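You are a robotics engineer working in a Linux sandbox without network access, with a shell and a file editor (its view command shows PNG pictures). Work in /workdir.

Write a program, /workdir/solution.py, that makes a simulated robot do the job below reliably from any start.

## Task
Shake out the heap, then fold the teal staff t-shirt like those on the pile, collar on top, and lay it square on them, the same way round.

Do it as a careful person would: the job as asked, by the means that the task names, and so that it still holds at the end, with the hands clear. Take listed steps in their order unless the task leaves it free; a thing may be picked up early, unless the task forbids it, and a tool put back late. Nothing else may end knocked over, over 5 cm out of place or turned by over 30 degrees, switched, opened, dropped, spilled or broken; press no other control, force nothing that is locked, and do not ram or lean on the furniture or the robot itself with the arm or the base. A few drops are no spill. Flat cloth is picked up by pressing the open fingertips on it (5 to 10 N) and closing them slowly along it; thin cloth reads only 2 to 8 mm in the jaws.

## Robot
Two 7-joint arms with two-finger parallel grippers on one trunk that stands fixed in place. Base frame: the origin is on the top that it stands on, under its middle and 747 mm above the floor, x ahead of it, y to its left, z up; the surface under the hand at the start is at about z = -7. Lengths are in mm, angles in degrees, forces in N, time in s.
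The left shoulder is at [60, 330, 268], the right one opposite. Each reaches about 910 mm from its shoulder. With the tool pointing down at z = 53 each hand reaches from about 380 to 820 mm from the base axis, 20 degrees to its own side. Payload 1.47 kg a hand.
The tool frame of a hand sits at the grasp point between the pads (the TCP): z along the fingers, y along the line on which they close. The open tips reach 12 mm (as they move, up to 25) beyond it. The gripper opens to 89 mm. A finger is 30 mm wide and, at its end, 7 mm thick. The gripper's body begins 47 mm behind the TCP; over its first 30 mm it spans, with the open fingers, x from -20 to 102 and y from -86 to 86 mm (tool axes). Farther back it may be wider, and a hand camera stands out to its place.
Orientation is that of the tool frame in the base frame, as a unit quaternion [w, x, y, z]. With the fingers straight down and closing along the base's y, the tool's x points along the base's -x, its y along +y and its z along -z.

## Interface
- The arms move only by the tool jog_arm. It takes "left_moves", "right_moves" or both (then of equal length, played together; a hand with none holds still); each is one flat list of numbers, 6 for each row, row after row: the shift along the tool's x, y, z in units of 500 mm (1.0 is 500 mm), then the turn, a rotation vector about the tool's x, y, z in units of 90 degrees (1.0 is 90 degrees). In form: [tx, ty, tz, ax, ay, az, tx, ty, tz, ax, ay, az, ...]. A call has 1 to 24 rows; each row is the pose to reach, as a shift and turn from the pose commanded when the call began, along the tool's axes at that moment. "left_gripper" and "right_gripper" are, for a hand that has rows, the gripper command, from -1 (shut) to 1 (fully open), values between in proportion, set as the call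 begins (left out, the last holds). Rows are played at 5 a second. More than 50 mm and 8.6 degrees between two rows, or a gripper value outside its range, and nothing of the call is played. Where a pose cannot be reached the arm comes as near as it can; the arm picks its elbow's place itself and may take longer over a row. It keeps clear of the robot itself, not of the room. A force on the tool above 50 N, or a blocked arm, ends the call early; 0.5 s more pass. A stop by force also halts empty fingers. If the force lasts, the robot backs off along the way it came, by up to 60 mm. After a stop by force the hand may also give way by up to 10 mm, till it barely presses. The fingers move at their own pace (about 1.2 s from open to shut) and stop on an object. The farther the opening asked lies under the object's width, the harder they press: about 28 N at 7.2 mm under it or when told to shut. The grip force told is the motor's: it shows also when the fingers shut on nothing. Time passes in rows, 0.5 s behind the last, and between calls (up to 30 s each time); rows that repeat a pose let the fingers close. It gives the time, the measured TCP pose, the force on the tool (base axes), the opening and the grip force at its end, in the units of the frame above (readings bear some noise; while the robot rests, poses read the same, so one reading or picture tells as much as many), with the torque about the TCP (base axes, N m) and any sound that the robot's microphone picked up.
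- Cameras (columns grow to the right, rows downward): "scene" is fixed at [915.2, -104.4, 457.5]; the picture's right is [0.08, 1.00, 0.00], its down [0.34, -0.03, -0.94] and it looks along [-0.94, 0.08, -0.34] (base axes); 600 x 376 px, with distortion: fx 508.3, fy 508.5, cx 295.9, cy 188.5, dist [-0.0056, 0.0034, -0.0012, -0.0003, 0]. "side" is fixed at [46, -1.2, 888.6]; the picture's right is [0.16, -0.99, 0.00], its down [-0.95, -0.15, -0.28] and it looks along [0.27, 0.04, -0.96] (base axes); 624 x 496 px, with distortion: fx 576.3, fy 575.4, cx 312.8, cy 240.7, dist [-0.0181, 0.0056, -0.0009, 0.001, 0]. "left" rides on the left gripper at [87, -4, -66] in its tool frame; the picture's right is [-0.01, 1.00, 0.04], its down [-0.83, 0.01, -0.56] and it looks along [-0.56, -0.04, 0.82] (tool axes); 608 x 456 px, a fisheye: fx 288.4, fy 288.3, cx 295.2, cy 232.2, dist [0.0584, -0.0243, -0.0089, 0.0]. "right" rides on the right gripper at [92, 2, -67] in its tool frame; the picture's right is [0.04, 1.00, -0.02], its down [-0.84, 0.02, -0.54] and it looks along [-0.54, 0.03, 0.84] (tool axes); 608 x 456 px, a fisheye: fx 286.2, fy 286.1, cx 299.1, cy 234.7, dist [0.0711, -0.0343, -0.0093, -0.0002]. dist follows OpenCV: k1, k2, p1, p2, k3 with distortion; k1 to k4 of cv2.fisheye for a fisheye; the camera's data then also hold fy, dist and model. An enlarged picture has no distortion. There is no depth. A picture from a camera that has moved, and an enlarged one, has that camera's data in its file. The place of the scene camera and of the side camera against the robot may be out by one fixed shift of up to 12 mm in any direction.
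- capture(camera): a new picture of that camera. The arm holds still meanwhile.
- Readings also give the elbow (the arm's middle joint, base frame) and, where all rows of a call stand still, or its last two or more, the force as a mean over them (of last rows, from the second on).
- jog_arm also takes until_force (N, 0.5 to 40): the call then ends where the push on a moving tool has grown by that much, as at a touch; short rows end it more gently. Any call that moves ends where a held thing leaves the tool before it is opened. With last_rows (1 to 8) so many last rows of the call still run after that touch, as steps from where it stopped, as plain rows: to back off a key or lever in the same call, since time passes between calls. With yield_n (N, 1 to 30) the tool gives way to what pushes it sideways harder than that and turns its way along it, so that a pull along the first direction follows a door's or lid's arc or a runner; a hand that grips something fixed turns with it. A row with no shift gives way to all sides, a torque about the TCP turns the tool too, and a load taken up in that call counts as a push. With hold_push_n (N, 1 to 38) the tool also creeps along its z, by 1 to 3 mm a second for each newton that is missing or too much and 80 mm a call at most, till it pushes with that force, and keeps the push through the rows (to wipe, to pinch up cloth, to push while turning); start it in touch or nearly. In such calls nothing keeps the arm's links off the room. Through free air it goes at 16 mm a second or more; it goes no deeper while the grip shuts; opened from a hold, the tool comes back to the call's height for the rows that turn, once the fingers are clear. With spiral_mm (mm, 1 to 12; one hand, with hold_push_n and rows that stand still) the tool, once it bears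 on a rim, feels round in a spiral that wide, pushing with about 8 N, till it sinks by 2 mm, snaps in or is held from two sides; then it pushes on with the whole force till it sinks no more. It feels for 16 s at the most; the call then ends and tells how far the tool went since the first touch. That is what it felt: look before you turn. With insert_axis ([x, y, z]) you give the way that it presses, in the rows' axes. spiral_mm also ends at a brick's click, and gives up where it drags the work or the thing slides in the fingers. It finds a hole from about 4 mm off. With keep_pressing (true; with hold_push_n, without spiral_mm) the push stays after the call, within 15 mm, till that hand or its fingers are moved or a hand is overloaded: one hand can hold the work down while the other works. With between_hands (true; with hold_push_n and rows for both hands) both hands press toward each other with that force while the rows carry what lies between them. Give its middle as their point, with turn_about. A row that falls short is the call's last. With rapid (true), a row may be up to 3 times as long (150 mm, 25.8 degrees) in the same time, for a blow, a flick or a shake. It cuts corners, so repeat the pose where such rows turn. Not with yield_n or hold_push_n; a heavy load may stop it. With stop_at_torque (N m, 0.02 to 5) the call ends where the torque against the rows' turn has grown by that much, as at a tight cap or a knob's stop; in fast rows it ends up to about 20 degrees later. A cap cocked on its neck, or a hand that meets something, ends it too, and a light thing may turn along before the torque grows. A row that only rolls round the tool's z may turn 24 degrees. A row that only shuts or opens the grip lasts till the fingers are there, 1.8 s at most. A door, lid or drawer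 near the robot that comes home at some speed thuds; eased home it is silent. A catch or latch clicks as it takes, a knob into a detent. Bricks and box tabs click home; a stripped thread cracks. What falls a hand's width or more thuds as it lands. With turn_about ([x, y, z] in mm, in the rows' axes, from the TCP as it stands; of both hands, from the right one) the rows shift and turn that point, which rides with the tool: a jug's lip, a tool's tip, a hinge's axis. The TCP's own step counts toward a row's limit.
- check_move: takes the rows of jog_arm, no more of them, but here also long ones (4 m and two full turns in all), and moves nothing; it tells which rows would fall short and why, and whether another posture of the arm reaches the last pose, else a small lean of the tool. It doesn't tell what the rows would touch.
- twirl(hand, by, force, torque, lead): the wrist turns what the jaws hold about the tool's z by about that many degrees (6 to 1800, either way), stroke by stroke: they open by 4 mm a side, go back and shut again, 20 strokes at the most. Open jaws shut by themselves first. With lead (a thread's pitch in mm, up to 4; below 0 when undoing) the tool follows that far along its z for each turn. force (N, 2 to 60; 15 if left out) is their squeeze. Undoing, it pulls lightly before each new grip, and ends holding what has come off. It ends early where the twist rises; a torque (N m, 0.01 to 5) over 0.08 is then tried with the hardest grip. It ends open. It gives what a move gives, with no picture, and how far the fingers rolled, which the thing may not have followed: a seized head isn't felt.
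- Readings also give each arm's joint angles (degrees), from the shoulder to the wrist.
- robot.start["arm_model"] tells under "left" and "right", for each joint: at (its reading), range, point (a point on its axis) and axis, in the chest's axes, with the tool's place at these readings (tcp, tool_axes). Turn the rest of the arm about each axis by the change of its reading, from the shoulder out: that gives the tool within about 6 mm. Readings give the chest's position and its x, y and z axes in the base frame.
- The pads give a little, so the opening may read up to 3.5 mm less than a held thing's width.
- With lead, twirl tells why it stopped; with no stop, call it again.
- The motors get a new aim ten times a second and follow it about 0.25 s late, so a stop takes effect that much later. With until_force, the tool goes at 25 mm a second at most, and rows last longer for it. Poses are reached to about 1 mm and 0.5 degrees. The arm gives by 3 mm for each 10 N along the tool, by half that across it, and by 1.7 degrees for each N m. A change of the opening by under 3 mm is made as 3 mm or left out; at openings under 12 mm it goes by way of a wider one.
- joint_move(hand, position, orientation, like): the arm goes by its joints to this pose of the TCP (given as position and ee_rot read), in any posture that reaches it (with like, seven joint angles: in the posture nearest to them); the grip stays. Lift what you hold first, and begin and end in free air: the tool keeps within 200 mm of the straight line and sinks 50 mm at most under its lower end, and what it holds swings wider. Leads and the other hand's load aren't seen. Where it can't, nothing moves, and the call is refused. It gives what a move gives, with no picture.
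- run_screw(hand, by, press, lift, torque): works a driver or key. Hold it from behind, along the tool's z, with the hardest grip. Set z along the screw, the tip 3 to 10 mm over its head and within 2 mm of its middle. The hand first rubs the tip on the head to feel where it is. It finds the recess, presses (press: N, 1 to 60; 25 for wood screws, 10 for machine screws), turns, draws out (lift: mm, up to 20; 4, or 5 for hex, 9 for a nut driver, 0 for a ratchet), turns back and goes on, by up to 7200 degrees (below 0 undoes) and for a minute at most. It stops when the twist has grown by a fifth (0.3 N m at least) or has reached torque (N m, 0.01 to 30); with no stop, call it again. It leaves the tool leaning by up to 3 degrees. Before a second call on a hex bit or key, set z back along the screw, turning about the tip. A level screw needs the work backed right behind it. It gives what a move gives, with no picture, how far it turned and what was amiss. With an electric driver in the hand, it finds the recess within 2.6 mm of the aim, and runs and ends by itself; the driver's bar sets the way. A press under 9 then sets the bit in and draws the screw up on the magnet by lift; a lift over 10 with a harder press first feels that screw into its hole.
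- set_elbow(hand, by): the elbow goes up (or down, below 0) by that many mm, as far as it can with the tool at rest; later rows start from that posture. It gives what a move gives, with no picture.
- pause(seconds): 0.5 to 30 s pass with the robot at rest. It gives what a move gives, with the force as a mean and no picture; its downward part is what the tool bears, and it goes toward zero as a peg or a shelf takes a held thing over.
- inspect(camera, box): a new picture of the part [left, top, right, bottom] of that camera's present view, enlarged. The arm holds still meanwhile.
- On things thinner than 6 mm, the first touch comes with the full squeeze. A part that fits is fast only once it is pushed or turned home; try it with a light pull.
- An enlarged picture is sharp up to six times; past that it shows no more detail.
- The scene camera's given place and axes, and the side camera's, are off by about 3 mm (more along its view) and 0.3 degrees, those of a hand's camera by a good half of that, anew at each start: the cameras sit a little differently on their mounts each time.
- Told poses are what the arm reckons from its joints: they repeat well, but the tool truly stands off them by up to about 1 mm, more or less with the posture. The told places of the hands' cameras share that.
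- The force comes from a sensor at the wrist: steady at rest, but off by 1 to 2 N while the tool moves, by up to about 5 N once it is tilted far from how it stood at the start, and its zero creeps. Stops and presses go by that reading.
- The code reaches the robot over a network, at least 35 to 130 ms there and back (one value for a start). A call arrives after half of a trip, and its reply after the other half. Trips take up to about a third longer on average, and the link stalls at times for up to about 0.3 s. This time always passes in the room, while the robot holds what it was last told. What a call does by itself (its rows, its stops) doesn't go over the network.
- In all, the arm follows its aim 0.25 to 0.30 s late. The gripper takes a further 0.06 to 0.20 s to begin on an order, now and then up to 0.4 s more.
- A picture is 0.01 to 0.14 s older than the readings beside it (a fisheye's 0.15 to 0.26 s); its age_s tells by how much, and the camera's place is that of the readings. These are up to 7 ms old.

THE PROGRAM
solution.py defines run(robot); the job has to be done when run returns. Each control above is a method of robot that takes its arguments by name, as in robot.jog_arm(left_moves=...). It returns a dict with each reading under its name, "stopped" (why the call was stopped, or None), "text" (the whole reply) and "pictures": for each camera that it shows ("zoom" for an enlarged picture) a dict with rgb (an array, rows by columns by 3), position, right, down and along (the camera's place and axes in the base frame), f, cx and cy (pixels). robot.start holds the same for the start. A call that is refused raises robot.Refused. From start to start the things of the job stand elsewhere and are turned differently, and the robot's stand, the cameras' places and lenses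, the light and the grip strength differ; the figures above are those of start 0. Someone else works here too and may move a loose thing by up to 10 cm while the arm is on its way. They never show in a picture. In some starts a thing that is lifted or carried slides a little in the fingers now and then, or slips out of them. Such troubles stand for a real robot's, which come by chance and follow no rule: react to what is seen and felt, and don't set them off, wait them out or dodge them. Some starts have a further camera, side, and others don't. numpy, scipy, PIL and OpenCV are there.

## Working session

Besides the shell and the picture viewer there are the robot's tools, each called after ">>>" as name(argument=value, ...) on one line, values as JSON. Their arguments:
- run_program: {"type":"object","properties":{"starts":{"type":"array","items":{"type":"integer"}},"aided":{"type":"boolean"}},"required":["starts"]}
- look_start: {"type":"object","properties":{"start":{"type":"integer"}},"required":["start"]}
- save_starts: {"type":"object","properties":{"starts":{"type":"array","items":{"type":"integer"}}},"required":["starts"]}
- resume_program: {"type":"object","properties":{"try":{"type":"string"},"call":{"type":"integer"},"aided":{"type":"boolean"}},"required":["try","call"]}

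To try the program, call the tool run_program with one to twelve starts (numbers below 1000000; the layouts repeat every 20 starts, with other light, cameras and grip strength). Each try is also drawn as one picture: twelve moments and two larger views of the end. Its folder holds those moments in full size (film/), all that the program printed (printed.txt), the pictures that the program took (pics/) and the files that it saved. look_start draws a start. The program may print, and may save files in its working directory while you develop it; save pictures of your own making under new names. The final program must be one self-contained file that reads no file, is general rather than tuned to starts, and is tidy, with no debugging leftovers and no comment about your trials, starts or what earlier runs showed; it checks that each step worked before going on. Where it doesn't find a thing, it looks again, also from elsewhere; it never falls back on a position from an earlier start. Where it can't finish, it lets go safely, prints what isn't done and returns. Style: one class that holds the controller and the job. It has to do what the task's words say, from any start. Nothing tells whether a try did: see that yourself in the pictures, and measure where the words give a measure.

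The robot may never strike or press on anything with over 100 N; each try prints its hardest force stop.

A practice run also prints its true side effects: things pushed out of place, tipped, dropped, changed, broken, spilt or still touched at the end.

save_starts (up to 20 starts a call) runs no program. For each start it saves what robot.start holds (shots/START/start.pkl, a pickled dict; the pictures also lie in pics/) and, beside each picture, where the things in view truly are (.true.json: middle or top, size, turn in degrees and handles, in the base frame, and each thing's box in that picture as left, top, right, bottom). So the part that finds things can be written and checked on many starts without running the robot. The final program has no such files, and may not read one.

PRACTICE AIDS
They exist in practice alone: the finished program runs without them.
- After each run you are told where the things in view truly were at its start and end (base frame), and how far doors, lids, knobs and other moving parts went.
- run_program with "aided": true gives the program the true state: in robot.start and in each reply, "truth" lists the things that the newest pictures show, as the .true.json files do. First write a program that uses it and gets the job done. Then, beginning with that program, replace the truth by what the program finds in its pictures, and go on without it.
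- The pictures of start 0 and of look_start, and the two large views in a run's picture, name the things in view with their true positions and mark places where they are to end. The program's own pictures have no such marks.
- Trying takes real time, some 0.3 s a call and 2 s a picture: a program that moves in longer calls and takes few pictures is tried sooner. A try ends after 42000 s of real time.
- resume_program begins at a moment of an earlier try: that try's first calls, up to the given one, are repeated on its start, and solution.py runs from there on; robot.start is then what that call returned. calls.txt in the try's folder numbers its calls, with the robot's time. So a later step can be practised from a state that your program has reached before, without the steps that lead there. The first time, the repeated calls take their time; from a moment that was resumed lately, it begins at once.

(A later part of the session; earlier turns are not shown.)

```bash
cd /workdir; cat dev/core.py
```

```text
"""Shake out a heaped t-shirt, fold it like those on the pile and lay it on them.

Lengths are in mm, angles in degrees.  Places are given in the bench frame: the base frame
turned square to the bench's edges, with z = 0 on the bench top.
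"""
import cv2
import numpy as np
from scipy import ndimage, stats
from scipy.spatial.transform import Rotation

HANDS = ("left", "right")
OUTWARD = {"left": 1.0, "right": -1.0}
OTHER = {"left": "right", "right": "left"}
OPEN = 89.0                         # widest opening of the jaws
TIP = 24.0                          # nearly shut fingertips reach this far beyond the TCP
WRIST = 247.0                       # from the TCP back to the wrist
WRIST_OFFSET = 76.0                 # from the wrist across to the hand's axis
UPPER_ARM, FOREARM = 298.0, 351.0
HAND_BALLS = np.array([[0, 0, -WRIST], [0, 0, -180], [0, 0, -110], [95, 0, -80], [0, 50, -65], [0, -50, -65], [0, 0, 0]])
BALL_RADII = np.array([55] * 4 + [65] * 4 + [70] * 5 + [50, 45, 55, 35, 30, 30, 20])
BALL_BULGES = np.array([0] * 7 + [-15, 20, 20, 10] + [0] * 9)   # how much wider the links are sideways
COMFORT = 15.0                      # the margin that the arms like to keep
CELL = 2.0                          # size of a cell of the maps of the bench
MAP_ORIGIN = np.array([0.0, -800.0])
MAP_SHAPE = (400, 800)
HALF_BODY = 232.0                   # half the width of the shirt's body
HEM_SPANS = (385.0, 505.0)          # how far apart the hands get when they hold the hem's corners
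HEM_HOLD = 630.0                    # hands that hold the hem are at least this high above the hanging collar
LOOSE = 630.0                       # a shirt that hangs this far from a tip has come loose
WIDEST = 690.0                      # the hands never go farther apart
NEAREST = 245.0                     # the hands draw the shirt in as far as this
DRAW = 0.77                         # by how much they rise to draw its end in by a millimetre
SLACK = 22.0                        # by how much the halved shirt's length may differ from the pile's
BOTH_HALVES = 5.3                   # the least that the jaws read on a fold of the halved shirt
SLANT = -20.0                       # the turn at which both hands reach the halved shirt's side
ATTEMPTS = 8
PATIENCE = 1000.0                   # no new attempt begins after so many seconds
SEAM = 3.0                          # a seam stands out from the cloth's grain by this factor


class Trouble(Exception):
    """A step could not be done."""


class ShirtFolder:
    """The controller of both arms, and the job."""

    def __init__(self, robot):
        self.robot = robot
        self.reading = robot.start
        self.bench = np.eye(3)      # the bench's axes in the base frame
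        self.level = np.zeros(3)    # the bench frame's origin in the base frame
        self.front = np.inf         # x of the bench's far edge
        self.side = np.inf          # y of the bench's left edge
        self.inner = None           # y at which the free part of the bench ends at the pile
        self.pile = None
        self.draped = False         # whether the shirt may have been left on the pile
        self.pose = {hand: self.measured(hand) for hand in HANDS}
        self.jaws = dict.fromkeys(HANDS, OPEN)  # the openings last asked for
        self.facing = dict(OUTWARD)  # the side of each holding hand on which its camera stands

    # ---------------------------------------------------------------- geometry

    @staticmethod
    def unit(vector):
        vector = np.asarray(vector, float)
        return vector / (np.linalg.norm(vector, axis=-1, keepdims=True) + 1e-9)

    @staticmethod
    def bearing(vector):
        return float(np.degrees(np.arctan2(vector[1], vector[0])))

    @staticmethod
    def direction(angle):
        return np.array([np.cos(np.radians(angle)), np.sin(np.radians(angle))])

    def axes(self, angle):
        """The directions along a bearing and to the left of it, as rows."""
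        return np.array([self.direction(angle), self.direction(angle + 90)])

    @staticmethod
    def wrap(angle, period=360.0):
        return (angle + period / 2) % period - period / 2

    @staticmethod
    def aim(heading, lean=0.0, toward=0.0):
        """Fingers down with the camera on the side `heading`, then leaning toward `toward`."""
        turn = Rotation.from_euler("ZYZ", [toward, -lean, heading - toward], degrees=True)
        return turn.as_matrix() @ np.diag([1.0, -1.0, -1.0])

    def to_base(self, points):
        return np.asarray(points, float) @ self.bench.T + self.level

    def to_bench(self, points):
        return (np.asarray(points, float) - self.level) @ self.bench

    # -------------------------------------------------------------- kinematics

    def measured(self, hand):
        w, x, y, z = self.reading[hand + "_ee_rot"]
        axes = Rotation.from_quat([x, y, z, w]).as_matrix()
        return self.to_bench(self.reading[hand + "_position"]), self.bench.T @ axes

    def joints(self, hand):
        return np.array(self.reading[hand + "_joint angles"], float)

    def force(self, hand):
        return np.array(self.reading[hand + "_wrist_force"], float) @ self.bench

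    def shoulder(self, hand):
        start = self.robot.start
        return self.to_bench(np.add(start["arm_model"][hand]["point"][0], start["chest position"]))

    def chain(self, hand, angles):
        """The tool's place and axes, and the joints' places and axes, at these joint angles."""
        model = self.robot.start["arm_model"][hand]
        points, axes = np.array(model["point"]), self.unit(model["axis"])
        turns = Rotation.from_rotvec(axes * np.radians(angles - model["at"])[:, None]).as_matrix()
        turn, shift = self.bench.T, self.to_bench(self.robot.start["chest position"])
        for i, step in enumerate(turns):
            point = turn @ points[i] + shift
            turn = turn @ step
            shift = point - turn @ points[i]
            points[i], axes[i] = point, turn @ axes[i]
        return turn @ model["tcp"] + shift, turn @ np.transpose(model["tool_axes"]), points, axes

    def response(self, hand, angles, free=1.0):
        """The tool's pose, and how the joints answer its shift (by 300 mm) and turn (by a radian)."""
        place, turn, points, axes = self.chain(hand, angles)
        jacobian = np.vstack([np.cross(axes, place - points).T / 300, axes.T]) * free
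        return place, turn, jacobian.T @ np.linalg.inv(jacobian @ jacobian.T + 0.002 * np.eye(6))

    def follow(self, hand, angles, pose, free=1.0):
        """Joint angles with which the arm follows to a near pose, and by how much it misses it."""
        low, high = np.transpose(self.robot.start["arm_model"][hand]["range"])
        for _ in range(25):
            place, turn, response = self.response(hand, angles, free)
            error = np.r_[(pose[0] - place) / 300, Rotation.from_matrix(pose[1] @ turn.T).as_rotvec()]
            if np.linalg.norm(error) < 0.004:
                break
            step = response @ error
            angles = np.clip(angles + np.degrees(step * min(1.0, 0.15 / np.abs(step).max())), low, high)
        return angles, 300 * np.linalg.norm(error)

    def balls(self, hand, angles):
        """Centres of the balls that cover an arm, from its foot to its fingers."""
        place, turn, points, _ = self.chain(hand, angles)
        return np.vstack([np.linspace(points[0] - [0, 0, 230], points[0], 4), np.linspace(points[0], points[2], 4),
                          np.linspace(points[3], points[4], 5), place + HAND_BALLS @ turn.T])

    def margins(self, hand, angles, other):
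        """How far an arm is from its joints' stops, its reach, the room and the other arm's balls."""
        centres = self.balls(hand, angles)
        x, y, z = centres.T
        low, high = np.transpose(self.robot.start["arm_model"][hand]["range"])
        reach = UPPER_ARM + FOREARM - 4 - np.linalg.norm(centres[12] - centres[3])
        beside = np.maximum(self.side + 70 - y, x - self.front + 100) - BALL_RADII - BALL_BULGES
        room = np.min([x + 100, np.hypot(x, y) - BALL_RADII - 25, beside], axis=0)
        apart = (np.linalg.norm(centres[:, None] - other, axis=2) - BALL_RADII).min(axis=1) - BALL_RADII
        return np.r_[3 * (angles - low), 3 * (high - angles), 1.5 * reach, room[7:], apart[5:], z[-1] - 10]

    def rehearse(self, paths, give=False):
        """The paths, tried on the arms' model; with `give`, the hands lean where that makes room."""
        angles = {hand: self.joints(hand) for hand in HANDS}
        balls = {hand: self.balls(hand, angles[hand]) for hand in HANDS}
        least = {hand: np.minimum(0, self.margins(hand, angles[hand], balls[OTHER[hand]]) - 3) for hand in paths}
        leans = {hand: np.zeros(3) for hand in paths}
        tried = {hand: [] for hand in paths}
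        for row in zip(*paths.values()):
            poses, misses = {}, {}
            for hand, pose in zip(paths, row):
                poses[hand] = self.leaning(pose, leans[hand])
                angles[hand], misses[hand] = self.follow(hand, angles[hand], poses[hand])
                balls[hand] = self.balls(hand, angles[hand])
            for hand, pose in zip(paths, row):
                other = balls[OTHER[hand]]
                margins = self.margins(hand, angles[hand], other)
                for _ in range(2 if give and (leans[hand].any() or margins.min() < COMFORT) else 0):
                    leans[hand] = self.relief(hand, angles[hand], other, margins, leans[hand])
                    poses[hand] = self.leaning(pose, leans[hand])
                    angles[hand], misses[hand] = self.follow(hand, angles[hand], poses[hand])
                    margins = self.margins(hand, angles[hand], other)
                if misses[hand] > 4:
                    raise Trouble(f"the {hand} hand can't reach {pose[0].round()}")
                if (margins < least[hand]).any():
                    raise Trouble(f"the {hand} arm has no room at {pose[0].round()}")
                tried[hand].append(poses[hand])
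        return tried

    @staticmethod
    def leaning(pose, lean):
        """A pose turned about its fingertips by a rotation vector in the tool's axes."""
        turn = pose[1] @ Rotation.from_rotvec(lean, degrees=True).as_matrix()
        return pose[0] + TIP * (pose[1][:, 2] - turn[:, 2]), turn

    def relief(self, hand, angles, other, margins, lean):
        """The least lean of the hand that makes its arm's margins comfortable."""
        place, turn, response = self.response(hand, angles)
        slopes = np.transpose([self.margins(hand, angles + response[:, 3:] @ axis, other) - margins
                               for axis in turn.T])
        stiffness = np.diag([np.interp(place[2], [40, 130], [25, 0.6]), 0.6, 0.6])
        needs = COMFORT - margins + slopes @ lean
        wanted = lean
        for _ in range(6):
            tight = slopes @ wanted < needs
            best = np.linalg.solve(slopes[tight].T @ slopes[tight] + stiffness, slopes[tight].T @ needs[tight])
            wanted = min(np.linspace(wanted, best, 9),
                         key=lambda w: w @ stiffness @ w + (np.maximum(needs - slopes @ w, 0) ** 2).sum())
        return lean + np.clip(wanted - lean, -10, 10)

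    # ------------------------------------------------------------------ motion

    def note(self, reply):
        """Keep a call's readings; where the arm ended off its aim, go on from where it is."""
        self.reading = reply
        for hand in HANDS:
            place, turn = self.measured(hand)
            aimed_place, aimed_turn = self.pose[hand]
            if np.linalg.norm(place - aimed_place) > 2.5:
                aimed_place = place
            if Rotation.from_matrix(turn @ aimed_turn.T).magnitude() > np.radians(1.5):
                aimed_turn = turn
            self.pose[hand] = aimed_place, aimed_turn

    def play(self, paths, grip=None, **options):
        """Play equally long lists of poses; tell whether a touch that was asked for ended them."""
        for _ in range(12):
            paths = self.split(paths, 3 if options.get("rapid") else 1)
            stopped = self.jog({hand: path[:24] for hand, path in paths.items()}, grip or {}, options)
            if stopped:
                if "until_force" in options and "asked" in stopped:
                    return True
                raise Trouble(stopped)
            gaps = np.max([[np.linalg.norm(place - self.pose[hand][0]) for place, _ in path[:24]]
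                           for hand, path in paths.items()], axis=0)
            played = len(gaps) if gaps[-1] < gaps.min() + 15 else gaps.argmin() + 1
            paths = {hand: path[played:] for hand, path in paths.items()}
            if not any(paths.values()):
                return False
        raise Trouble("an arm keeps falling short of its way")

    def jog(self, paths, grip, options):
        """Play poses in one call; tell why it was stopped, if it was."""
        call = dict(options)
        for hand, path in paths.items():
            place, turn = self.pose[hand]
            rows = [np.r_[(p - place) @ turn / 500, Rotation.from_matrix(turn.T @ t).as_rotvec(degrees=True) / 90]
                    for p, t in path]
            call[hand + "_moves"] = np.ravel(rows).tolist()
            if hand in grip:
                call[hand + "_gripper"] = float(2 * grip[hand] / OPEN - 1)
        reply = self.robot.jog_arm(**call)
        self.jaws.update(grip)
        self.pose.update({hand: path[-1] for hand, path in paths.items()})
        self.note(reply)
        return reply["stopped"]

    def tilt(self, hand, places):
        """The least lean of the hand that keeps the wrist in reach and the elbow off the wall."""
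        offsets = np.atleast_2d(places) - self.shoulder(hand)
        reach = np.hypot(offsets[:, :1], offsets[:, 1:2])
        leans = np.radians(np.arange(-50.0, 96.0))
        out = reach - WRIST * np.sin(leans) - WRIST_OFFSET * np.cos(leans)
        up = offsets[:, 2:] + WRIST * np.cos(leans) - WRIST_OFFSET * np.sin(leans)
        far = np.hypot(out, up)
        bend = (UPPER_ARM ** 2 + far ** 2 - FOREARM ** 2) / (2 * UPPER_ARM * far)
        backward = np.degrees(np.arctan2(up, out) + np.arccos(np.clip(bend, -1, 1))) - 100
        cost = np.degrees(np.abs(leans)) + 4 * np.maximum(backward, 0) + 6 * np.maximum(far - 622, 0)
        weights = np.exp(cost.min(axis=1, keepdims=True) - cost)
        lean = weights @ leans / weights.sum(axis=1)
        return Rotation.from_rotvec(self.unit(np.cross(offsets, [0, 0, 1])) * lean[:, None]).as_matrix()

    def easy(self, hand, place, heading=None):
        """The pose at a place that is easiest for the arm, by default with the camera outermost."""
        place = np.array(place, float)
        if heading is None:
            heading = self.bearing(place - self.shoulder(hand))
        return place, self.tilt(hand, place)[0] @ self.aim(heading)

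    def between(self, hand, start, goal, shares):
< truncated lines 281-303 >
...         place, axes = stops[min(leg, len(stops) - 1)]
                ends[hand] = (now[hand][0] if place is None else np.array(place, float),
                              now[hand][1] if axes is None else axes)
                places, turns = self.between(hand, now[hand], ends[hand], fine)
                twists = Rotation.from_matrix(turns[1:] @ turns[:-1].transpose(0, 2, 1)).magnitude()
                shifts = np.linalg.norm(np.diff(places, axis=0), axis=1)
                rows = np.max([rows, shifts / step, np.degrees(twists) / turn], axis=0)
            rows = np.r_[0, np.cumsum(rows)]
            shares = np.interp(np.linspace(0, rows[-1], int(np.ceil(rows[-1])) + 1)[1:], rows, fine)
            for hand, end in ends.items():
                paths[hand] += list(zip(*self.between(hand, now[hand], end, shares)))
            now.update(ends)
        return paths

    def move(self, goals, step=48.0, **options):
        """Move hands to a (place, axes) or through a list of them; None keeps what is."""
        goals = {hand: goal if isinstance(goal, list) else [goal] for hand, goal in goals.items()}
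        if step > 48:
            options["rapid"] = True
        return self.play(self.rehearse(self.route(goals, step), give=True), **options)

    def feasible(self, goals, step=80.0):
        try:
            self.rehearse(self.route(goals, step), give=True)
        except Trouble:
            return False
        return True

    def split(self, paths, pace):
        """The paths with rows added where one is too long to be played."""
        parts = {hand: [self.pose[hand]] for hand in paths}
        for row in zip(*paths.values()):
            steps = {hand: (place - parts[hand][-1][0], Rotation.from_matrix(turn @ parts[hand][-1][1].T).as_rotvec())
                     for hand, (place, turn) in zip(paths, row)}
            size = max(max(np.linalg.norm(shift) / 49.5, np.linalg.norm(twist) / 0.148) for shift, twist in steps.values())
            shares = np.linspace(0, 1, int(size / pace) + 2)[1:]
            for hand, (shift, twist) in steps.items():
                place, turn = parts[hand][-1]
                parts[hand] += [(place + shift * k, Rotation.from_rotvec(twist * k).as_matrix() @ turn) for k in shares]
        return {hand: part[1:] for hand, part in parts.items()}

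    def touch(self, hand, depth):
        """Lower a hand by so much at the most; tell whether it met something."""
        place, turn = self.pose[hand]
        return self.play({hand: [(place - [0, 0, drop], turn) for drop in range(3, depth, 3)]}, until_force=3)

    def grip(self, openings):
        self.play({hand: [self.pose[hand]] for hand in openings}, openings)

    def upright(self, hand, pose):
        """Joint angles for a pose with the upper arm untwisted, so that the elbow stands upright."""
        place, turn = pose
        reach = self.bearing(self.bench @ (place - turn[:, 2] * WRIST - self.shoulder(hand)))
        angles = np.array([-OUTWARD[hand] * reach, 0, 0, 90, 0, 70, 0])
        for step in zip(*self.between(hand, self.chain(hand, angles)[:2], pose, np.linspace(0, 1, 5))):
            angles = self.follow(hand, angles, step, np.arange(7) != 2)[0]
        return angles

    def untwist(self, hands=HANDS, allowed=18.0):
        """Bring elbows that have drifted sideways upright again; the hands stay where they are."""
        for hand in hands:
            pose, twisted = self.pose[hand], self.joints(hand)
            if abs(twisted[2]) > allowed:
                upright = self.upright(hand, pose)
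                stray = np.linalg.norm(self.chain(hand, (twisted + upright) / 2)[0] - pose[0])
                stages = int(np.sqrt(stray / (20 if self.holds(hand) else 80))) + 1
                for angles in np.linspace(twisted, upright, stages + 1)[1:]:
                    self.swing_to(hand, pose, self.follow(hand, angles, pose)[0])

    def swing_to(self, hand, pose, posture=None):
        """Go to a pose by the joints; by default, into the posture with the elbow upright."""
        x, y, z, w = Rotation.from_matrix(self.bench @ pose[1]).as_quat().tolist()
        reply = self.robot.joint_move(hand=hand, position=self.to_base(pose[0]).tolist(), orientation=[w, x, y, z],
                                      like=(self.upright(hand, pose) if posture is None else posture).tolist())
        self.pose[hand] = pose
        self.note(reply)
        if reply["stopped"]:
            raise Trouble(reply["stopped"])

    def set_frame(self, bench, level):
        poses = {hand: (self.to_base(p), self.bench @ t) for hand, (p, t) in self.pose.items()}
        self.bench, self.level = bench, np.array([0.0, 0.0, level])
        self.pose = {hand: (self.to_bench(p), bench.T @ t) for hand, (p, t) in poses.items()}

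    def opening(self, hand):
        return self.reading[hand + "_opening"]

    def holds(self, hand):
        return self.jaws[hand] == 0 and self.opening(hand) > 1.35

    # ------------------------------------------------------------------ vision

    def capture(self, camera):
        return self.robot.capture(camera=camera)["pictures"][camera]

    def enlarge(self, camera, picture, place, radius):
        """A sharper picture of what lies round a place that this camera's picture shows."""
        ring = [place + np.r_[radius * self.direction(angle), 0] for angle in range(0, 360, 45)]
        pixels = np.clip(self.project(picture, ring), 0, np.array(picture["rgb"].shape[1::-1]) - 1).astype(int)
        box = np.r_[pixels.min(axis=0), pixels.max(axis=0)].tolist()
        return self.robot.inspect(camera=camera, box=box)["pictures"]["zoom"]

    def project(self, picture, points):
        """Pixels at which points show in a picture; far outside it if they are out of view."""
        offsets = self.to_base(points) - picture["position"]
        x, y, z = (offsets @ picture[axis] for axis in ("right", "down", "along"))
        radius = np.hypot(x, y) + 1e-9
        angle = np.arctan2(radius, z)
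        if picture.get("model") == "fisheye":
            spread = angle * np.polyval(np.r_[picture["dist"][::-1], 1], angle ** 2)
        else:
            spread = np.tan(angle)
        scale = np.where(angle < 1.05, spread, 50) / radius
        return np.stack([picture["cx"] + picture["f"] * x * scale,
                         picture["cy"] + picture.get("fy", picture["f"]) * y * scale], -1)

    def sample(self, picture, points):
        pixels = self.project(picture, points).astype(np.float32)
        return cv2.remap(np.ascontiguousarray(picture["rgb"]), pixels, None, cv2.INTER_LINEAR)

    def plan_view(self, picture, height=0.0):
        """A picture as a map of the level plane at this height: rows along x, columns along y."""
        cells = np.moveaxis(np.indices(MAP_SHAPE), 0, -1) * CELL + MAP_ORIGIN
        return self.sample(picture, np.dstack([cells, np.full(MAP_SHAPE, height)]))

    @staticmethod
    def at(image, points):
        """Values of a map at places on the bench."""
        cells = np.moveaxis((np.asarray(points) - MAP_ORIGIN) / CELL, -1, 0)
        return ndimage.map_coordinates(image.astype(np.float32), cells, order=1)

    @staticmethod
    def disc(radius):
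        size = 2 * int(round(radius / CELL)) + 1
        return cv2.getStructuringElement(cv2.MORPH_ELLIPSE, (size, size))

    def teal(self, image):
        """Where a picture is clearly greener and bluer than the light's own cast makes it."""
        red, green, blue = cv2.split(cv2.GaussianBlur(image.astype(np.float32), (0, 0), 0.8))
        tint = (green - red - 2) / (green + red + 1)
        cast = np.percentile(np.r_[0, tint[(tint < 0.2) & (green > 30)]], 70)
        mask = ((tint > np.clip(cast + 0.14, 0.11, 0.21)) & (blue > red)).astype(np.uint8)
        mask = cv2.morphologyEx(mask, cv2.MORPH_OPEN, self.disc(4))
        return cv2.morphologyEx(mask, cv2.MORPH_CLOSE, self.disc(4))

    @staticmethod
    def blobs(mask, least=8000.0):
        """The patches of a mask that have at least this area, filled, the largest first."""
        labels, count = ndimage.label(mask)
        areas = np.bincount(labels.ravel(), minlength=count + 1)[1:] * CELL ** 2
        return [ndimage.binary_fill_holes(labels == i + 1).astype(np.uint8)
                for i in np.argsort(-areas) if areas[i] >= least]

    @staticmethod
    def cells(mask):
        return np.argwhere(mask) * CELL + MAP_ORIGIN

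    @staticmethod
    def outline(mask, spacing=4.0):
        """Evenly spaced places round a patch, anticlockwise."""
        contours, _ = cv2.findContours(mask, cv2.RETR_EXTERNAL, cv2.CHAIN_APPROX_NONE)
        points = max(contours, key=len)[:, 0, ::-1] * CELL + MAP_ORIGIN
        points = ndimage.gaussian_filter1d(points, 1.5, axis=0, mode="wrap")
        points = np.vstack([points, points[0]])
        run = np.r_[0, np.cumsum(np.linalg.norm(np.diff(points, axis=0), axis=1))]
        even = np.arange(0, run[-1], spacing)
        return np.stack([np.interp(even, run, points[:, i]) for i in (0, 1)], -1)

    def bench_edges(self, picture):
        """The bench's turn, and the distances of its far and its left edge."""
        view = self.plan_view(picture)
        colour = np.log(cv2.GaussianBlur(view.astype(np.float32), (0, 0), 1.0) + 10)
        layers = cv2.split(colour)

        def edge(angle, distances, along):
            normal, line = self.direction(angle), self.direction(angle + 90)
            places = distances[:, None, None] * normal + along[:, None] * line
            values = np.stack([self.at(layer, places) for layer in layers], -1)
            steps = np.linalg.norm(values[4:] - values[:-4], axis=-1)
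            scores = np.percentile(np.minimum(steps, 0.5), 30, axis=1) + 0.2 * steps.mean(axis=1)
            return scores, distances[2:-2]

        def far_edge(angle):
            return edge(angle, np.arange(420.0, 720.0, 2), np.arange(40.0, 380.0, 8))

        def first_peak(scores, distances):
            first = int(np.argmax(scores > min(0.22, 0.6 * scores.max())))
            return distances[first + np.argmax(scores[first:first + 6])]

        angle = max(np.arange(-12, 12.1, 0.4), key=lambda a: far_edge(a)[0].max())
        scores, distances = far_edge(angle)
        if scores.max() < 0.08:
            raise Trouble("the bench's edge doesn't show")
        front = first_peak(scores, distances)
        side = first_peak(*edge(angle + 90, np.arange(250.0, 760.0, 2), np.arange(15.0, 200.0, 5) - front))
        return angle, front, side

    def rectangle(self, mask):
        """Middle, bearing of the long sides, length and width of a roughly oblong patch."""
        points = self.outline(mask)
        _, size, angle = cv2.minAreaRect(points.astype(np.float32))
        angle = self.wrap(angle + (90 if size[0] < size[1] else 0), 180)
        for _ in range(3):
            axes = self.axes(angle)
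            along, across = axes @ points.T
            mid = (along.max() + along.min()) / 2, np.median(across)
            flank = np.abs(along - mid[0]) < 0.36 * np.ptp(along)
            sides = [flank & (across < across.mean()), flank & (across > across.mean())]
            slope = np.mean([np.polyfit(along[side], across[side], 1)[0] for side in sides])
            angle += np.degrees(np.arctan(slope))
        low, high = (np.median(across[side]) for side in sides)
        near, far = np.percentile(along, [1, 99])
        middle = np.array([near + far, low + high]) / 2 @ axes
        return {"middle": middle, "angle": angle, "length": far - near, "width": high - low,
                "fill": mask.sum() * CELL ** 2 / (np.ptp(along) * np.ptp(across))}

    def corners(self, oblong, margin=0.0):
        half = np.array([oblong["length"], oblong["width"]]) / 2 + margin
        return oblong["middle"] + np.array([[1, 1], [-1, 1], [-1, -1], [1, -1]]) * half @ self.axes(oblong["angle"])

    def rim(self, mask, starts, angle):
        """Where lines from places inside a patch, along a bearing, leave it."""
        steps = np.arange(0, 400.0)
        places = np.asarray(starts)[:, None] + steps[:, None] * self.direction(angle)
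        return places[np.arange(len(places)), np.argmax(self.at(mask, places) < 0.5, axis=1)]

    def straight_edge(self, mask, inside, angle, offsets):
        """The edge of a patch beyond a place: its point straight ahead, and the bearing out of it."""
        axes = self.axes(angle)
        ahead = (self.rim(mask, inside + offsets[:, None] * axes[1], angle) - inside) @ axes[0]
        slope, middle = stats.siegelslopes(ahead, offsets)
        return inside + middle * axes[0], angle - np.degrees(np.arctan(slope))

    def neckline(self, picture, neck, angle, sweep):
        """How clearly the deep seam of a collar's front curves round a place, and where it runs."""
        turns, radii = np.radians(np.arange(-sweep, sweep + 1.0))[:, None], np.arange(45, 104, 0.6)
        places = neck[:2] + np.dstack([-radii * np.cos(turns), 1.3 * radii * np.sin(turns)]) @ self.axes(angle)
        shade = np.log(self.sample(picture, np.insert(places, 2, neck[2], axis=2))[..., 1:].sum(axis=2) + 10.0)
        lines = ndimage.gaussian_filter(shade - shade.mean(), (2.5, 1.8), order=(0, 2), truncate=6)
        totals = np.clip(lines / (1.48 * np.median(np.abs(lines)) + 1e-9), -1, 5)
        jumps = 0.2 * np.subtract.outer(*[np.arange(len(radii))] * 2) ** 2
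        for i in range(1, len(turns)):
            totals[i] += (totals[i - 1] - jumps).max(axis=1)
        path = [totals[-1].argmax()]
        for total in totals[-2::-1]:
            path.append((total - jumps[path[-1]]).argmax())
        return totals[-1].max() / len(turns), places[np.arange(len(turns)), path[::-1]]

    def front_collar(self, camera, picture, neck, angle):
        """The middle of the collar's edge near a place, if the shirt lies front up there."""
        close = self.enlarge(camera, picture, neck - np.r_[40 * self.direction(angle), 0], 150)
        across = self.direction(angle + 90)
        for _ in range(3):
            clarity, seam = self.neckline(close, neck, angle, 72)
            neck = neck + np.r_[across, 0] * np.mean((np.r_[seam[:24], seam[-24:]] - neck[:2]) @ across)
        if clarity < SEAM:
            raise Trouble("the front of the collar doesn't show")
        return neck[:2]

    def smooth(self, picture, neck, angle, right):
        """Whether the chest, which runs from the collar along a bearing, is free of pleats."""
        offsets = np.dstack(np.meshgrid(np.arange(105.0, 290), np.arange(-right, 105.0)))
        places = np.insert(neck[:2] + offsets @ self.axes(angle), 2, neck[2], axis=2)
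        shade = np.log(self.sample(picture, places)[..., 1:].sum(axis=2) + 10.0)
        steepness = ndimage.gaussian_gradient_magnitude(shade, 2.5)
        self.dbg = np.mean(steepness > max(0.025, 3 * np.median(steepness))), np.median(steepness)
        return np.mean(steepness > max(0.025, 3 * np.median(steepness))) < 0.04
```

```bash
cd /workdir; sed -n 278,305p dev/core.py; echo -------; sed -n 1,230p dev/job1.py
```

```text
        return place, self.tilt(hand, place)[0] @ self.aim(heading)

    def between(self, hand, start, goal, shares):
        """Poses along the straight line between two, leaning on the way as the arm needs it."""
        headings, rests = [], []
        for place, turn in (start, goal):
            upright = self.tilt(hand, place)[0].T @ turn
            reach = self.bearing(place - self.shoulder(hand))
            headings.append(reach + self.wrap(self.bearing(upright[:, 0]) - reach))
            rests.append(self.aim(headings[-1]).T @ upright)
        shares = shares[:, None]
        places = start[0] + (goal[0] - start[0]) * shares
        twist = Rotation.from_matrix(rests[0].T @ rests[1]).as_rotvec()
        turns = Rotation.from_euler("z", headings[0] + (headings[1] - headings[0]) * shares, degrees=True)
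        return places, (self.tilt(hand, places) @ turns.as_matrix() @ self.aim(0) @ rests[0]
                        @ Rotation.from_rotvec(twist * shares).as_matrix())

    def route(self, goals, step):
        """Poses, row by row, that take the hands through their lists of goals together."""
        now, turn = dict(self.pose), step / 5 if step > 48 else 7.5
        paths = {hand: [] for hand in goals}
        fine = np.linspace(0, 1, 81)
        for leg in range(max(map(len, goals.values()))):
            ends, rows = {}, np.full(len(fine) - 1, 1e-6)
            for hand, stops in goals.items():
                place, axes = stops[min(leg, len(stops) - 1)]
                ends[hand] = (now[hand][0] if place is None else np.array(place, float),
                              now[hand][1] if axes is None else axes)
-------

    # ------------------------------------------------------------------ survey

    def lookout(self, hand):
        """The pose from which the left hand overlooks the free bench, and the right the pile."""
        if self.pile is None:
            return np.array([480.0, 270.0 * OUTWARD[hand], 490.0]), self.aim(0, 14)
        y = (self.side + self.inner) / 2 if hand == "left" else self.pile["middle"][1]
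        return np.array([450.0, y, 490.0]), self.aim(0, 6)

    def search(self, hand, find):
        """What a function finds in a hand's picture, taken from here or else from nearby."""
        place, turn = self.pose[hand]
        for shift in ([0, -70, 30], [-40, 50, 50]):
            try:
                return find(self.capture(hand))
            except Trouble:
                self.move({hand: (place + shift, turn)})
        return find(self.capture(hand))

    def survey(self):
        """Find the bench's edges and height, and the pile."""
        for hand in HANDS:
            self.swing_to(hand, self.lookout(hand))
        picture, (angle, self.front, self.side) = self.search("left", lambda seen: (seen, self.bench_edges(seen)))
        self.set_frame(self.bench @ Rotation.from_euler("z", angle, degrees=True).as_matrix(), self.level[2])
        spots = [[self.front - 70, y] for y in min(self.side - 150, 330) + np.array([0, -60, 60, -120, -180])]
        bare = self.at(ndimage.distance_transform_edt(1 - self.teal(self.plan_view(picture))) * CELL, spots)
        spot = spots[np.argmax(np.minimum(bare, 60))]
        self.move({"left": (spot + [60], self.aim(0))}, grip={"left": 20})
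        if not self.touch("left", 70):
            raise Trouble("the bench top wasn't felt")
        self.set_frame(self.bench, self.reading["left_position"][2] - TIP)
        _, self.front, self.side = self.bench_edges(picture)
        self.search("right", self.find_pile)
        self.move({hand: self.lookout(hand) for hand in HANDS}, grip={"left": OPEN})
        self.search("right", self.find_pile)

    def find_pile(self, picture, height=45.0):
        """Find the oblong of the folded shirts, whose top is at about this height."""
        cloth = self.teal(self.plan_view(picture, height))
        for radius in (8, 50, 100):
            for mask in self.blobs(cv2.morphologyEx(cloth, cv2.MORPH_OPEN, self.disc(radius)), 60000):
                pile = self.rectangle(mask)
                if pile["fill"] > 0.83 and pile["length"] < 1.45 * pile["width"]:
                    self.set_pile(dict(pile, height=height), picture)
                    return
        raise Trouble("the pile doesn't show")

    def set_pile(self, pile, picture):
        self.pile = dict(pile, corner=self.pile_corner(pile, picture))
        self.inner = self.corners(pile, 20)[:, 1].max()

    def pile_corner(self, pile, picture):
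        """The far right corner of the pile, which the shirt leaves in view, and its right edge's bearing."""
        mask = self.teal(self.plan_view(picture, pile["height"]))
        corner, angle = self.corners(pile)[3], pile["angle"]
        for _ in range(3):
            outside = corner - np.array([pile["length"] / 2, 125]) @ self.axes(angle)
            side, inward = self.straight_edge(1 - mask, outside, angle + 90, np.arange(-60.0, 121, 10))
            angle = inward - 90
            axes = self.axes(angle)
            far = self.rim(mask, side + np.arange(25.0, 75, 5)[:, None] * axes[1], angle)
            corner = side + axes[0] * np.median((far - side) @ axes[0])
        return corner, angle

    def track_pile(self):
        """Follow the pile with the right hand's camera, in case it has been moved."""
        pile, picture = self.pile, self.capture("right")
        (before, old_angle), (now, angle) = pile["corner"], self.pile_corner(pile, picture)
        turn = angle - old_angle
        if 20 < np.linalg.norm(now - before) < 140 and abs(turn) < 20:
            middle = now + (pile["middle"] - before) @ self.axes(turn)
            self.set_pile(dict(pile, middle=middle, angle=pile["angle"] + turn), picture)

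    def beyond_pile(self, points):
        """How far places lie outside the pile's edges."""
        offsets = (points - self.pile["middle"]) @ self.axes(self.pile["angle"]).T
        return (np.abs(offsets) - [self.pile["length"] / 2, self.pile["width"] / 2]).max(axis=-1)

    def cloth(self, picture, height):
        """A map of the cloth that a picture shows beside the pile."""
        mask = self.teal(self.plan_view(picture, height))
        eye = self.to_bench(picture["position"])
        foot = self.corners(self.pile, 14)
        top = eye[:2] + (foot - eye[:2]) * (eye[2] - height) / (eye[2] - self.pile["height"])
        cells = ((np.vstack([foot, top]) - MAP_ORIGIN) / CELL)[:, ::-1].round().astype(np.int32)
        return cv2.fillConvexPoly(mask, cv2.convexHull(cells), 0)

    def find_shirt(self, picture, height=5.0, near=None):
        """The patch that the shirt covers beside the pile: the largest, or that nearest a place."""
        found = self.blobs(self.cloth(picture, height), 2000)
        if not found:
            raise Trouble("the shirt doesn't show")
        if near is None:
            return found[0]
        return min(found, key=lambda patch: np.linalg.norm(self.cells(patch) - near, axis=1).min())

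    # ---------------------------------------------------------------- handling

    def approach(self, spots, above=130.0):
        """Goals that bring the open fingertips down on the cloth at (place, heading)."""
        return {hand: [self.easy(hand, np.r_[place, TIP + above], heading),
                       (np.r_[place, TIP + 45], self.aim(heading)), (np.r_[place, TIP + 4], self.aim(heading))]
                for hand, (place, heading) in spots.items()}

    def pinch(self, spots, width=56.0, above=130.0, least=1.8):
        """Pinch the cloth on the bench at (place, heading); tell whether all these hands hold it."""
        self.move(self.approach(spots, above), step=80, grip=dict.fromkeys(spots, width))
        self.shut(spots)
        if thin := [hand for hand in spots if self.opening(hand) < least]:
            self.play({hand: [self.shifted(hand, [0, 0, rise]) for rise in [15] * 6 + [3]] for hand in thin},
                      dict.fromkeys(thin, width + 16))
            self.shut(thin)
        return all(map(self.holds, spots))

    def shut(self, hands):
        """Press the open fingertips on the cloth and shut them along it."""
        press = {"hold_push_n": 7}
        self.play({hand: [self.pose[hand]] * 3 for hand in hands}, **press)
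        if self.jog({hand: [self.pose[hand]] * 2 for hand in hands}, dict.fromkeys(hands, 0), press):
            self.grip(dict.fromkeys(hands, 0))
        self.facing.update({hand: OUTWARD[hand] for hand in hands})

    def let_go(self, views, drift=(0.0, 0.0)):
        """Open these hands, ease them out of the cloth with this drift and take them up to their poses."""
        way = [np.r_[np.multiply(drift, share), rise] for share, rise in [(0, 0)] * 3 + [(0.4, 0), (0.8, 10), (1, 28), (1, 50)]]
        self.play({hand: [self.shifted(hand, shift) for shift in way] for hand in views}, dict.fromkeys(views, 32))
        self.move({hand: [self.shifted(hand, [0, 0, 50]), view] for hand, view in views.items()},
                  step=80, grip=dict.fromkeys(views, OPEN))
        self.untwist(views)

    def shifted(self, hand, shift):
        """The hand's pose moved by so much, with the lean that the new place needs."""
        place, turn = self.pose[hand]
        now, then = self.tilt(hand, [place, place + shift])
        return place + shift, then @ now.T @ turn

    def pair(self, middle, z, span, angle=0.0, turn=90.0):
        """Poses of both hands that hold the shirt between them."""
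        across = self.direction(angle + 90) * span / 2
        return {hand: self.easy(hand, np.r_[middle + out * across, z], angle + turn * self.facing[hand])
                for hand, out in OUTWARD.items()}

    @staticmethod
    def by_hand(stops):
        return {hand: [stop[hand] for stop in stops] for hand in HANDS}

    def carry(self, *stops, **options):
        """Take the shirt through these poses of both hands."""
        self.move(self.by_hand(stops), **options)
        if not all(map(self.holds, HANDS)):
            raise Trouble("the shirt slipped out of a hand")

    def span(self):
        return np.linalg.norm(self.pose["left"][0] - self.pose["right"][0])

    def between_hands(self):
        return (self.pose["left"][0] + self.pose["right"][0])[:2] / 2

    def keeper(self):
        """A hand that holds the shirt, if there is one."""
        return next(filter(self.holds, HANDS), None)

    def sharpness(self, mask, points):
        """The share of bare bench round places on the shirt's outline."""
        return 1 - self.at(cv2.blur(mask.astype(np.float32), (41, 41)), points)

    def tip_spot(self, mask, tip, inset):
        """A place just inside a tip of the outline, and the heading out of the cloth."""
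        cells = self.cells(mask)
        outward = self.unit(tip - cells[np.linalg.norm(cells - tip, axis=1) < 60].mean(axis=0))
        return tip - outward * inset, self.bearing(outward)

    def best_spot(self, hand, mask, merit, inset, above):
        """The (place, heading) at the shirt's outline that has the most merit and is in reach."""
        points, shoulder = self.outline(mask), self.shoulder(hand)[:2]
        radius = np.linalg.norm(points - shoulder, axis=1)
        usable = ((radius > 240) & (radius < 735) & (points[:, 0] > 150) & (points[:, 0] < self.front - 8)
                  & (points[:, 1] > self.pile["middle"][1]) & (points[:, 1] < self.side - 8))
        merits = np.where(usable, merit(mask, points), -np.inf)
        while merits.max() > -np.inf:
            tip = points[np.argmax(merits)]
            place, outward = self.tip_spot(mask, tip, inset)
            for heading in (outward, outward + 180):
                if (self.beyond_pile(place) > 48 and abs(self.wrap(heading - self.bearing(place - shoulder))) < 158
                        and self.feasible(self.approach({hand: (place, heading)}, above))):
                    return place, heading
            merits[np.linalg.norm(points - tip, axis=1) < 25] = -np.inf
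        raise Trouble(f"no tip of the shirt is in the {hand} hand's reach")

    def take_tip(self, hand, merit, near=None, height=8.0, above=130.0):
        """Look at the shirt and pinch its best tip; after a miss, look again."""
        view = self.pose[hand]
        for inset in (24, 32, 40):
            mask = self.search(hand, lambda picture: self.find_shirt(picture, height, near))
            if self.pinch({hand: self.best_spot(hand, mask, merit, inset, above)}, above=above):
                return
            self.let_go({hand: view})
        raise Trouble(f"the {hand} hand got no hold of the shirt")

    # ------------------------------------------------------------- shaking out

    def pick_up(self):
        """Get two tips of the shirt that lie far apart into the hands; tell which has the older hold."""
        by_tip = self.keeper() is not None
        if not by_tip:
            try:
                self.take_tip("left", lambda mask, points: self.sharpness(mask, points) - 0.2 * (points[:, 0] < 180),
                              height=25, above=170)
            except Trouble:
                if not (self.draped and self.take_from_pile()):
                    raise
        hand = self.keeper()
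        for rest in (3, 2, 1, 0):
            length = self.hand_over(hand)
            self.draped = False
            if by_tip and length > LOOSE or not rest:
                return hand
            self.grip({hand: OPEN})
            hand, by_tip = OTHER[hand], True

    def take_from_pile(self):
        """Pinch the shirt where it bulges above the pile's top; tell whether it was there."""
        pile = self.pile
        for across, depth in ((0, 0), (70, 4), (-70, 8)):
            spot = pile["middle"] + [120, across] @ self.axes(pile["angle"])
            self.move({"right": [(np.r_[spot, pile["height"] + TIP + above], self.aim(pile["angle"]))
                                 for above in (60, -depth)]}, grip={"right": 56})
            self.grip({"right": 0})
```

```bash
cd /workdir; sed -n 230,450p dev/job1.py
```

```text
            self.grip({"right": 0})
            if self.holds("right"):
                return True
            self.let_go({"right": self.lookout("right")})
        return False

    def hand_over(self, hand):
        """Shake the shirt in one hand, lay its lowest tip out and take that with the other; tell its length."""
        other, out = OTHER[hand], OUTWARD[hand]
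        if hand == "left":
            spot, start = np.array([420.0, self.inner + 170]), np.array([420.0, self.inner + 110])
            watch = np.array([470.0, spot[1] - 330, 260]), self.aim(-90, 55, 90)
        else:
            spot = start = np.array([400.0, min(self.inner + 270, 190)])
            watch = np.array([560.0, min(spot[1] + 250, self.side - 150), 200]), self.aim(55, 28, -125)
        offset = spot - self.shoulder(hand)[:2]
        top = np.r_[spot, min(920, 340 + np.sqrt(635 ** 2 - (np.linalg.norm(offset) - WRIST) ** 2))]
        rise = np.r_[(self.pose[hand][0][:2] + spot) / 2, max(380, self.pose[hand][0][2])]
        self.move({hand: [self.easy(hand, rise), (top, self.aim(self.bearing(offset), 90, self.bearing(offset)))],
                   other: [(np.r_[watch[0][:2], 420], self.aim(0)), watch]}, step=70)
        self.flick(hand)
        while (length := self.hanging_length(hand)) is None:
            if self.pose[hand][0][2] < 350 or not self.holds(hand):
                raise Trouble("no cloth hangs from the hand")
            self.move({hand: self.easy(hand, self.pose[hand][0] - [0, 0, 140])}, step=80)
        first = np.r_[start, min(self.pose[hand][0][2], length + 30)]
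        last = np.r_[start + [20, out * 320], max(length - 230, 120)]
        view = np.r_[450, min(start[1] - out * 90, self.side - 110), 380], self.aim(0, 6)
        self.move({hand: [self.easy(hand, first), self.easy(hand, last)], other: [(None, None), view]})
        self.take_tip(other, lambda mask, points: -out * points[:, 1], near=start + [0, out * 120])
        return length

    def flick(self, hand):
        """Flap the level hand down and up from the wrist."""
        place, turn = self.pose[hand]
        lever = [WRIST_OFFSET, 0, WRIST]
        dips = Rotation.from_euler("y", -24 * np.c_[[1, 2, 1, 0] * 2 + [1, 0] * 2], degrees=True).as_matrix()
        self.play(self.rehearse({hand: [(place + (t - turn) @ lever, t) for t in turn @ dips]}), rapid=True)

    def hanging_length(self, hand):
        """How far the shirt hangs down from a hand, as the other one sees it."""
        picture = self.capture(OTHER[hand])
        top, eye = self.pose[hand][0], self.to_bench(picture["position"])
        ahead, across = self.axes(self.bearing(top - eye))
        heights, offsets = np.meshgrid(np.arange(0, top[2], CELL), np.arange(-200, 200, CELL), indexing="ij")
        mask = self.teal(self.sample(picture, np.dstack([top[:2] + offsets[..., None] * across, heights])))
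        rays = [np.r_[corner, z] - eye for corner in self.corners(self.pile, 15) for z in (0, self.pile["height"] + 5)]
        rays = [ray * ((top - eye)[:2] @ ahead) / (ray[:2] @ ahead) for ray in rays if ray[:2] @ ahead > 20]
        if len(rays) > 2:
            pile = np.array([[ray[:2] @ across + 200, eye[2] + ray[2]] for ray in rays]) / CELL
            cv2.fillConvexPoly(mask, cv2.convexHull(pile.round().astype(np.int32)), 0)
        found = self.blobs(mask, 1200)
        return top[2] - np.nonzero(found[0])[0].min() * CELL if found else None

    def lane(self, span):
        """The y along which hands so far apart carry the shirt over the free bench."""
        best = (self.side + self.inner) / 2 if span < HEM_SPANS[1] else max(self.inner + HALF_BODY + 35, 0)
        return min(best, self.side - 86 - span / 2)

    def shake_out(self, most):
        """Lift the shirt in both hands, pull it just taut and shake it; tell the hands' distance."""
        middle, z = [self.front - 100, self.lane(most)], 710
        least = np.clip(self.span() - 15, 260, most - 20)
        low = {hand: self.shifted(hand, [0, 0, max(0, 120 - self.pose[hand][0][2])]) for hand in HANDS}
        self.carry(low, self.pair([460, middle[1]], 400, min(least, 420)), self.pair(middle, z, least), step=70)
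        self.carry(self.pair(middle, z, most), step=5, until_force=2.5)
        span = self.span() - 8
        self.untwist()
        self.play(self.rehearse({hand: [(place + [50 * dip, -4 * OUTWARD[hand], -100 * dip], turn)
                                        for dip in [1, 0] * 3 + [0]]
                                 for hand, (place, turn) in self.pose.items()}, give=True), rapid=True)
        return span

    def lay_out(self, span, length):
        """Let the shirt hang beyond the bench's far edge, and draw about this length of it in over that."""
        x, z, turn = NEAREST, length - DRAW * (self.front - NEAREST), 90
        if span > HEM_SPANS[1]:
            x, z, turn, span = self.front - 310, 265 if span > 565 else 330, 102, min(span, 570)
        y = self.lane(span)
        angle = np.clip((self.inner + HALF_BODY + 15 - y) / 5, 0, 10)
        self.carry(self.pair([self.front + 50, y], 700, span), self.pair([self.front + 50, y], 470, span),
                   self.pair([x, y], z, span, angle, turn))

    def draw_in(self, spare, steps, cameras=HANDS):
        """Raise the hands till the shirt's end lies so far inside the bench's edge; give the last view of it."""
        lane = np.abs(MAP_ORIGIN[1] + CELL * np.arange(MAP_SHAPE[1]) - self.between_hands()[1]) < 350
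        while True:
            pictures = [self.capture(camera) for camera in cameras]
            mask = np.zeros(MAP_SHAPE, np.uint8)
            for patch in self.blobs(np.max([self.cloth(picture, 4) for picture in pictures], axis=0) * lane, 2000):
                if self.cells(patch)[0, 0] < self.front - 20:
                    mask |= patch
            excess = self.far_end(mask)[0] - self.front + spare
            if excess < 0 or not steps:
                return pictures[0], mask
            self.carry({hand: self.shifted(hand, [0, 0, DRAW * (min(excess, spare + 15) + 12)]) for hand in HANDS})
            steps -= 1

    def far_end(self, mask):
        """Where the held shirt reaches farthest from the robot, slim spikes aside."""
        end = np.vstack([self.between_hands(), self.cells(mask)])[-150:]
        return np.array([end[0, 0], np.median(end[:, 1])])

    def find_hem(self, mask):
        """The left and the right corner of the hem, if the shirt's far end is square and as wide as that."""
        cells = self.cells(mask)
        strips = {}
        for angle in range(-24, 25, 2):
            turned = cells @ self.axes(angle).T
            strips[angle] = turned[np.abs(np.percentile(turned[:, 0], 99) - 50 - turned[:, 0]) < 50]
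        angle = max(strips, key=lambda angle: len(strips[angle]))
        far, (right, left) = strips[angle][:, 0].max(), np.percentile(strips[angle][:, 1], [0.5, 99.5])
        corners = np.array([[far, left], [far, right]]) @ self.axes(angle)
        fill = len(strips[angle]) * CELL ** 2 / (100 * (left - right))
        if fill < 0.925 or not 405 < left - right < 500 or corners[:, 0].min() < 350:
            return None
        points = self.outline(mask)
        return np.array([points[np.linalg.norm(points - corner, axis=1).argmin()] for corner in corners])

    def take_hem(self, corners):
        angle = self.bearing(corners[0] - corners[1]) - 90
        spots = {}
        for (hand, out), corner in zip(OUTWARD.items(), corners):
            place = np.minimum(corner - np.array([15, 22 * out]) @ self.axes(angle), [self.front - 22, np.inf])
            reach = self.bearing(place - self.shoulder(hand)[:2])
            spots[hand] = place, np.clip(angle + 90 * out, reach - 155, reach + 155)
        if not self.pinch(spots, 46):
            raise Trouble("a corner of the hem wasn't caught")

    def find_neck(self, mask):
        """The middle of the collar's edge and the shirt's bearing, if its far end is collar and shoulders."""
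        ends = CELL * (mask * np.arange(len(mask))[:, None]).max(axis=0)
        offsets, fits = np.arange(-140.0, 141, 4), []
        for half in (58, 66, 74, 82):
            beside = np.abs(offsets) - half
            shapes = np.c_[np.ones_like(offsets), offsets, np.interp(beside, [-82, -25, 0, 20], [0, 0.2, 1, 0]),
                           np.minimum(20 - beside, 0)]
            for y in self.between_hands()[1] + np.arange(-88, 89, 4):
                edge = ends[((y + offsets - MAP_ORIGIN[1]) / CELL).astype(int)]
                fit = np.linalg.lstsq(shapes, edge, rcond=None)[0]
                fits.append((np.abs(shapes @ fit - edge).mean(), y, *fit))
        misfit, y, x, slope, notch, shoulders = min(fits)
        like_collar = misfit < 3.9 and abs(slope) < 0.2 and 10 < notch < 35 and 0.13 < shoulders < 0.72
        by_hem = self.pose["left"][0][2] + DRAW * (x - NEAREST) > HEM_HOLD
        if not (like_collar and by_hem and x < self.front):
            return None
        return np.array([x, y]), np.degrees(((y - self.between_hands()[1]) / HEM_HOLD - slope) / 2)

    def front_is_up(self, picture, neck):
        close = self.enlarge("right", picture, np.r_[neck - [50, 0], 4], 145)
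        return max(self.neckline(close, np.r_[neck + [0, aside], 4], 0, 45)[0] for aside in (-12, 0, 12)) > SEAM

    def swap_hands(self):
        """Put both held corners down, one behind the other, and take each with the other hand."""
        y = min(self.side - 235, self.inner + 390)
        line = np.clip(self.inner + 70, -90, 70)
        ends = {"left": np.array([self.front - 55, line + 30]), "right": np.array([205.0, line])}
        self.carry(self.pair([410, y], 690, 290), self.pair([410, y], 270, 290),
                   {"left": self.easy("left", np.r_[ends["left"], 40], 0),
                    "right": self.easy("right", np.r_[ends["right"], 40], -90)}, step=60)
        self.let_go({hand: self.lookout(hand) for hand in HANDS})
        mask = self.search("left", self.find_shirt)
        points = self.outline(mask)
        spots = {}
        for hand, out in OUTWARD.items():
            near = points[np.linalg.norm(points - ends[OTHER[hand]], axis=1) < 70]
            if not len(near):
                raise Trouble("a corner of the hem doesn't show where it was put down")
            spots[hand] = self.tip_spot(mask, near[np.argmin(near @ [out, 1])], 16)[0], 15 * out
        if not self.pinch(spots, 46, 150):
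            raise Trouble("a corner of the hem wasn't caught")
        self.facing["left"] *= -1

    def spread(self, hand):
        """Work the shirt round until the hands hold its hem and it lies back up; tell how its collar lies."""
        hem_lays = 0        # how often a hold that was taken on the hem may still be laid out
        for turn in range(12):
            span = self.shake_out(HEM_SPANS[1] - 1 if hem_lays else WIDEST)
            self.lay_out(span, HEM_HOLD + 40 if hem_lays else 620)
            if HEM_SPANS[0] < span < HEM_SPANS[1]:
                for spare in (2, 18):
                    picture, mask = self.draw_in(spare, 8, ["right"])
                    if collar := self.find_neck(mask):
                        if not self.front_is_up(picture, collar[0]):
                            return collar
                        self.swap_hands()
                        break
                hem_lays = 2 if collar else hem_lays - 1
                if hem_lays > 0:
                    continue
            aside = self.far_end(self.draw_in(55, 4)[1])[1] - self.between_hands()[1]
            if turn % 2 == 0 and span > 565 and 90 < abs(aside) < 240:
                hand = "left" if aside > 0 else "right"
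            hem_lays = 2 * self.regrip(hand, span < HEM_SPANS[1])
            hand = OTHER[hand]
        raise Trouble("the shirt didn't come open")

    def regrip(self, hand, both):
        """Take the laid shirt's hem if that lies farthest, and tell so; else take a far tip in this hand, or both."""
        y, other = self.between_hands()[1], OTHER[hand]
        views = {"left": self.lookout("left"), "right": self.easy("right", [440, 50, 450], 0)}
        self.carry(self.pair([NEAREST, y], 110, max(self.span() - 20, 260)))
        self.let_go({hand: views[hand]})
        hem = self.find_hem(self.search(hand, lambda picture: self.find_shirt(picture, near=[400, y])))
        if hem is not None:
            self.let_go({other: self.shifted(other, [120, 0, 90])})
            self.take_hem(hem)
            return True
        self.take_far_tip(hand, y, 0.8 * both)
        if both:
            self.let_go({other: views[other]})
            self.take_far_tip(other, y, 0.8)
        return False

    def take_far_tip(self, hand, y, sideways):
        """Pinch a tip that lies far from the robot, out to this hand's side and clear of the other hand."""
        def merit(mask, points):
            crowded = np.linalg.norm(points - self.pose[OTHER[hand]][0][:2], axis=1) < 265
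            return points @ [1, sideways * OUTWARD[hand]] + 300 * self.sharpness(mask, points) - 1000 * crowded

        self.take_tip(hand, merit, [400, y])
```

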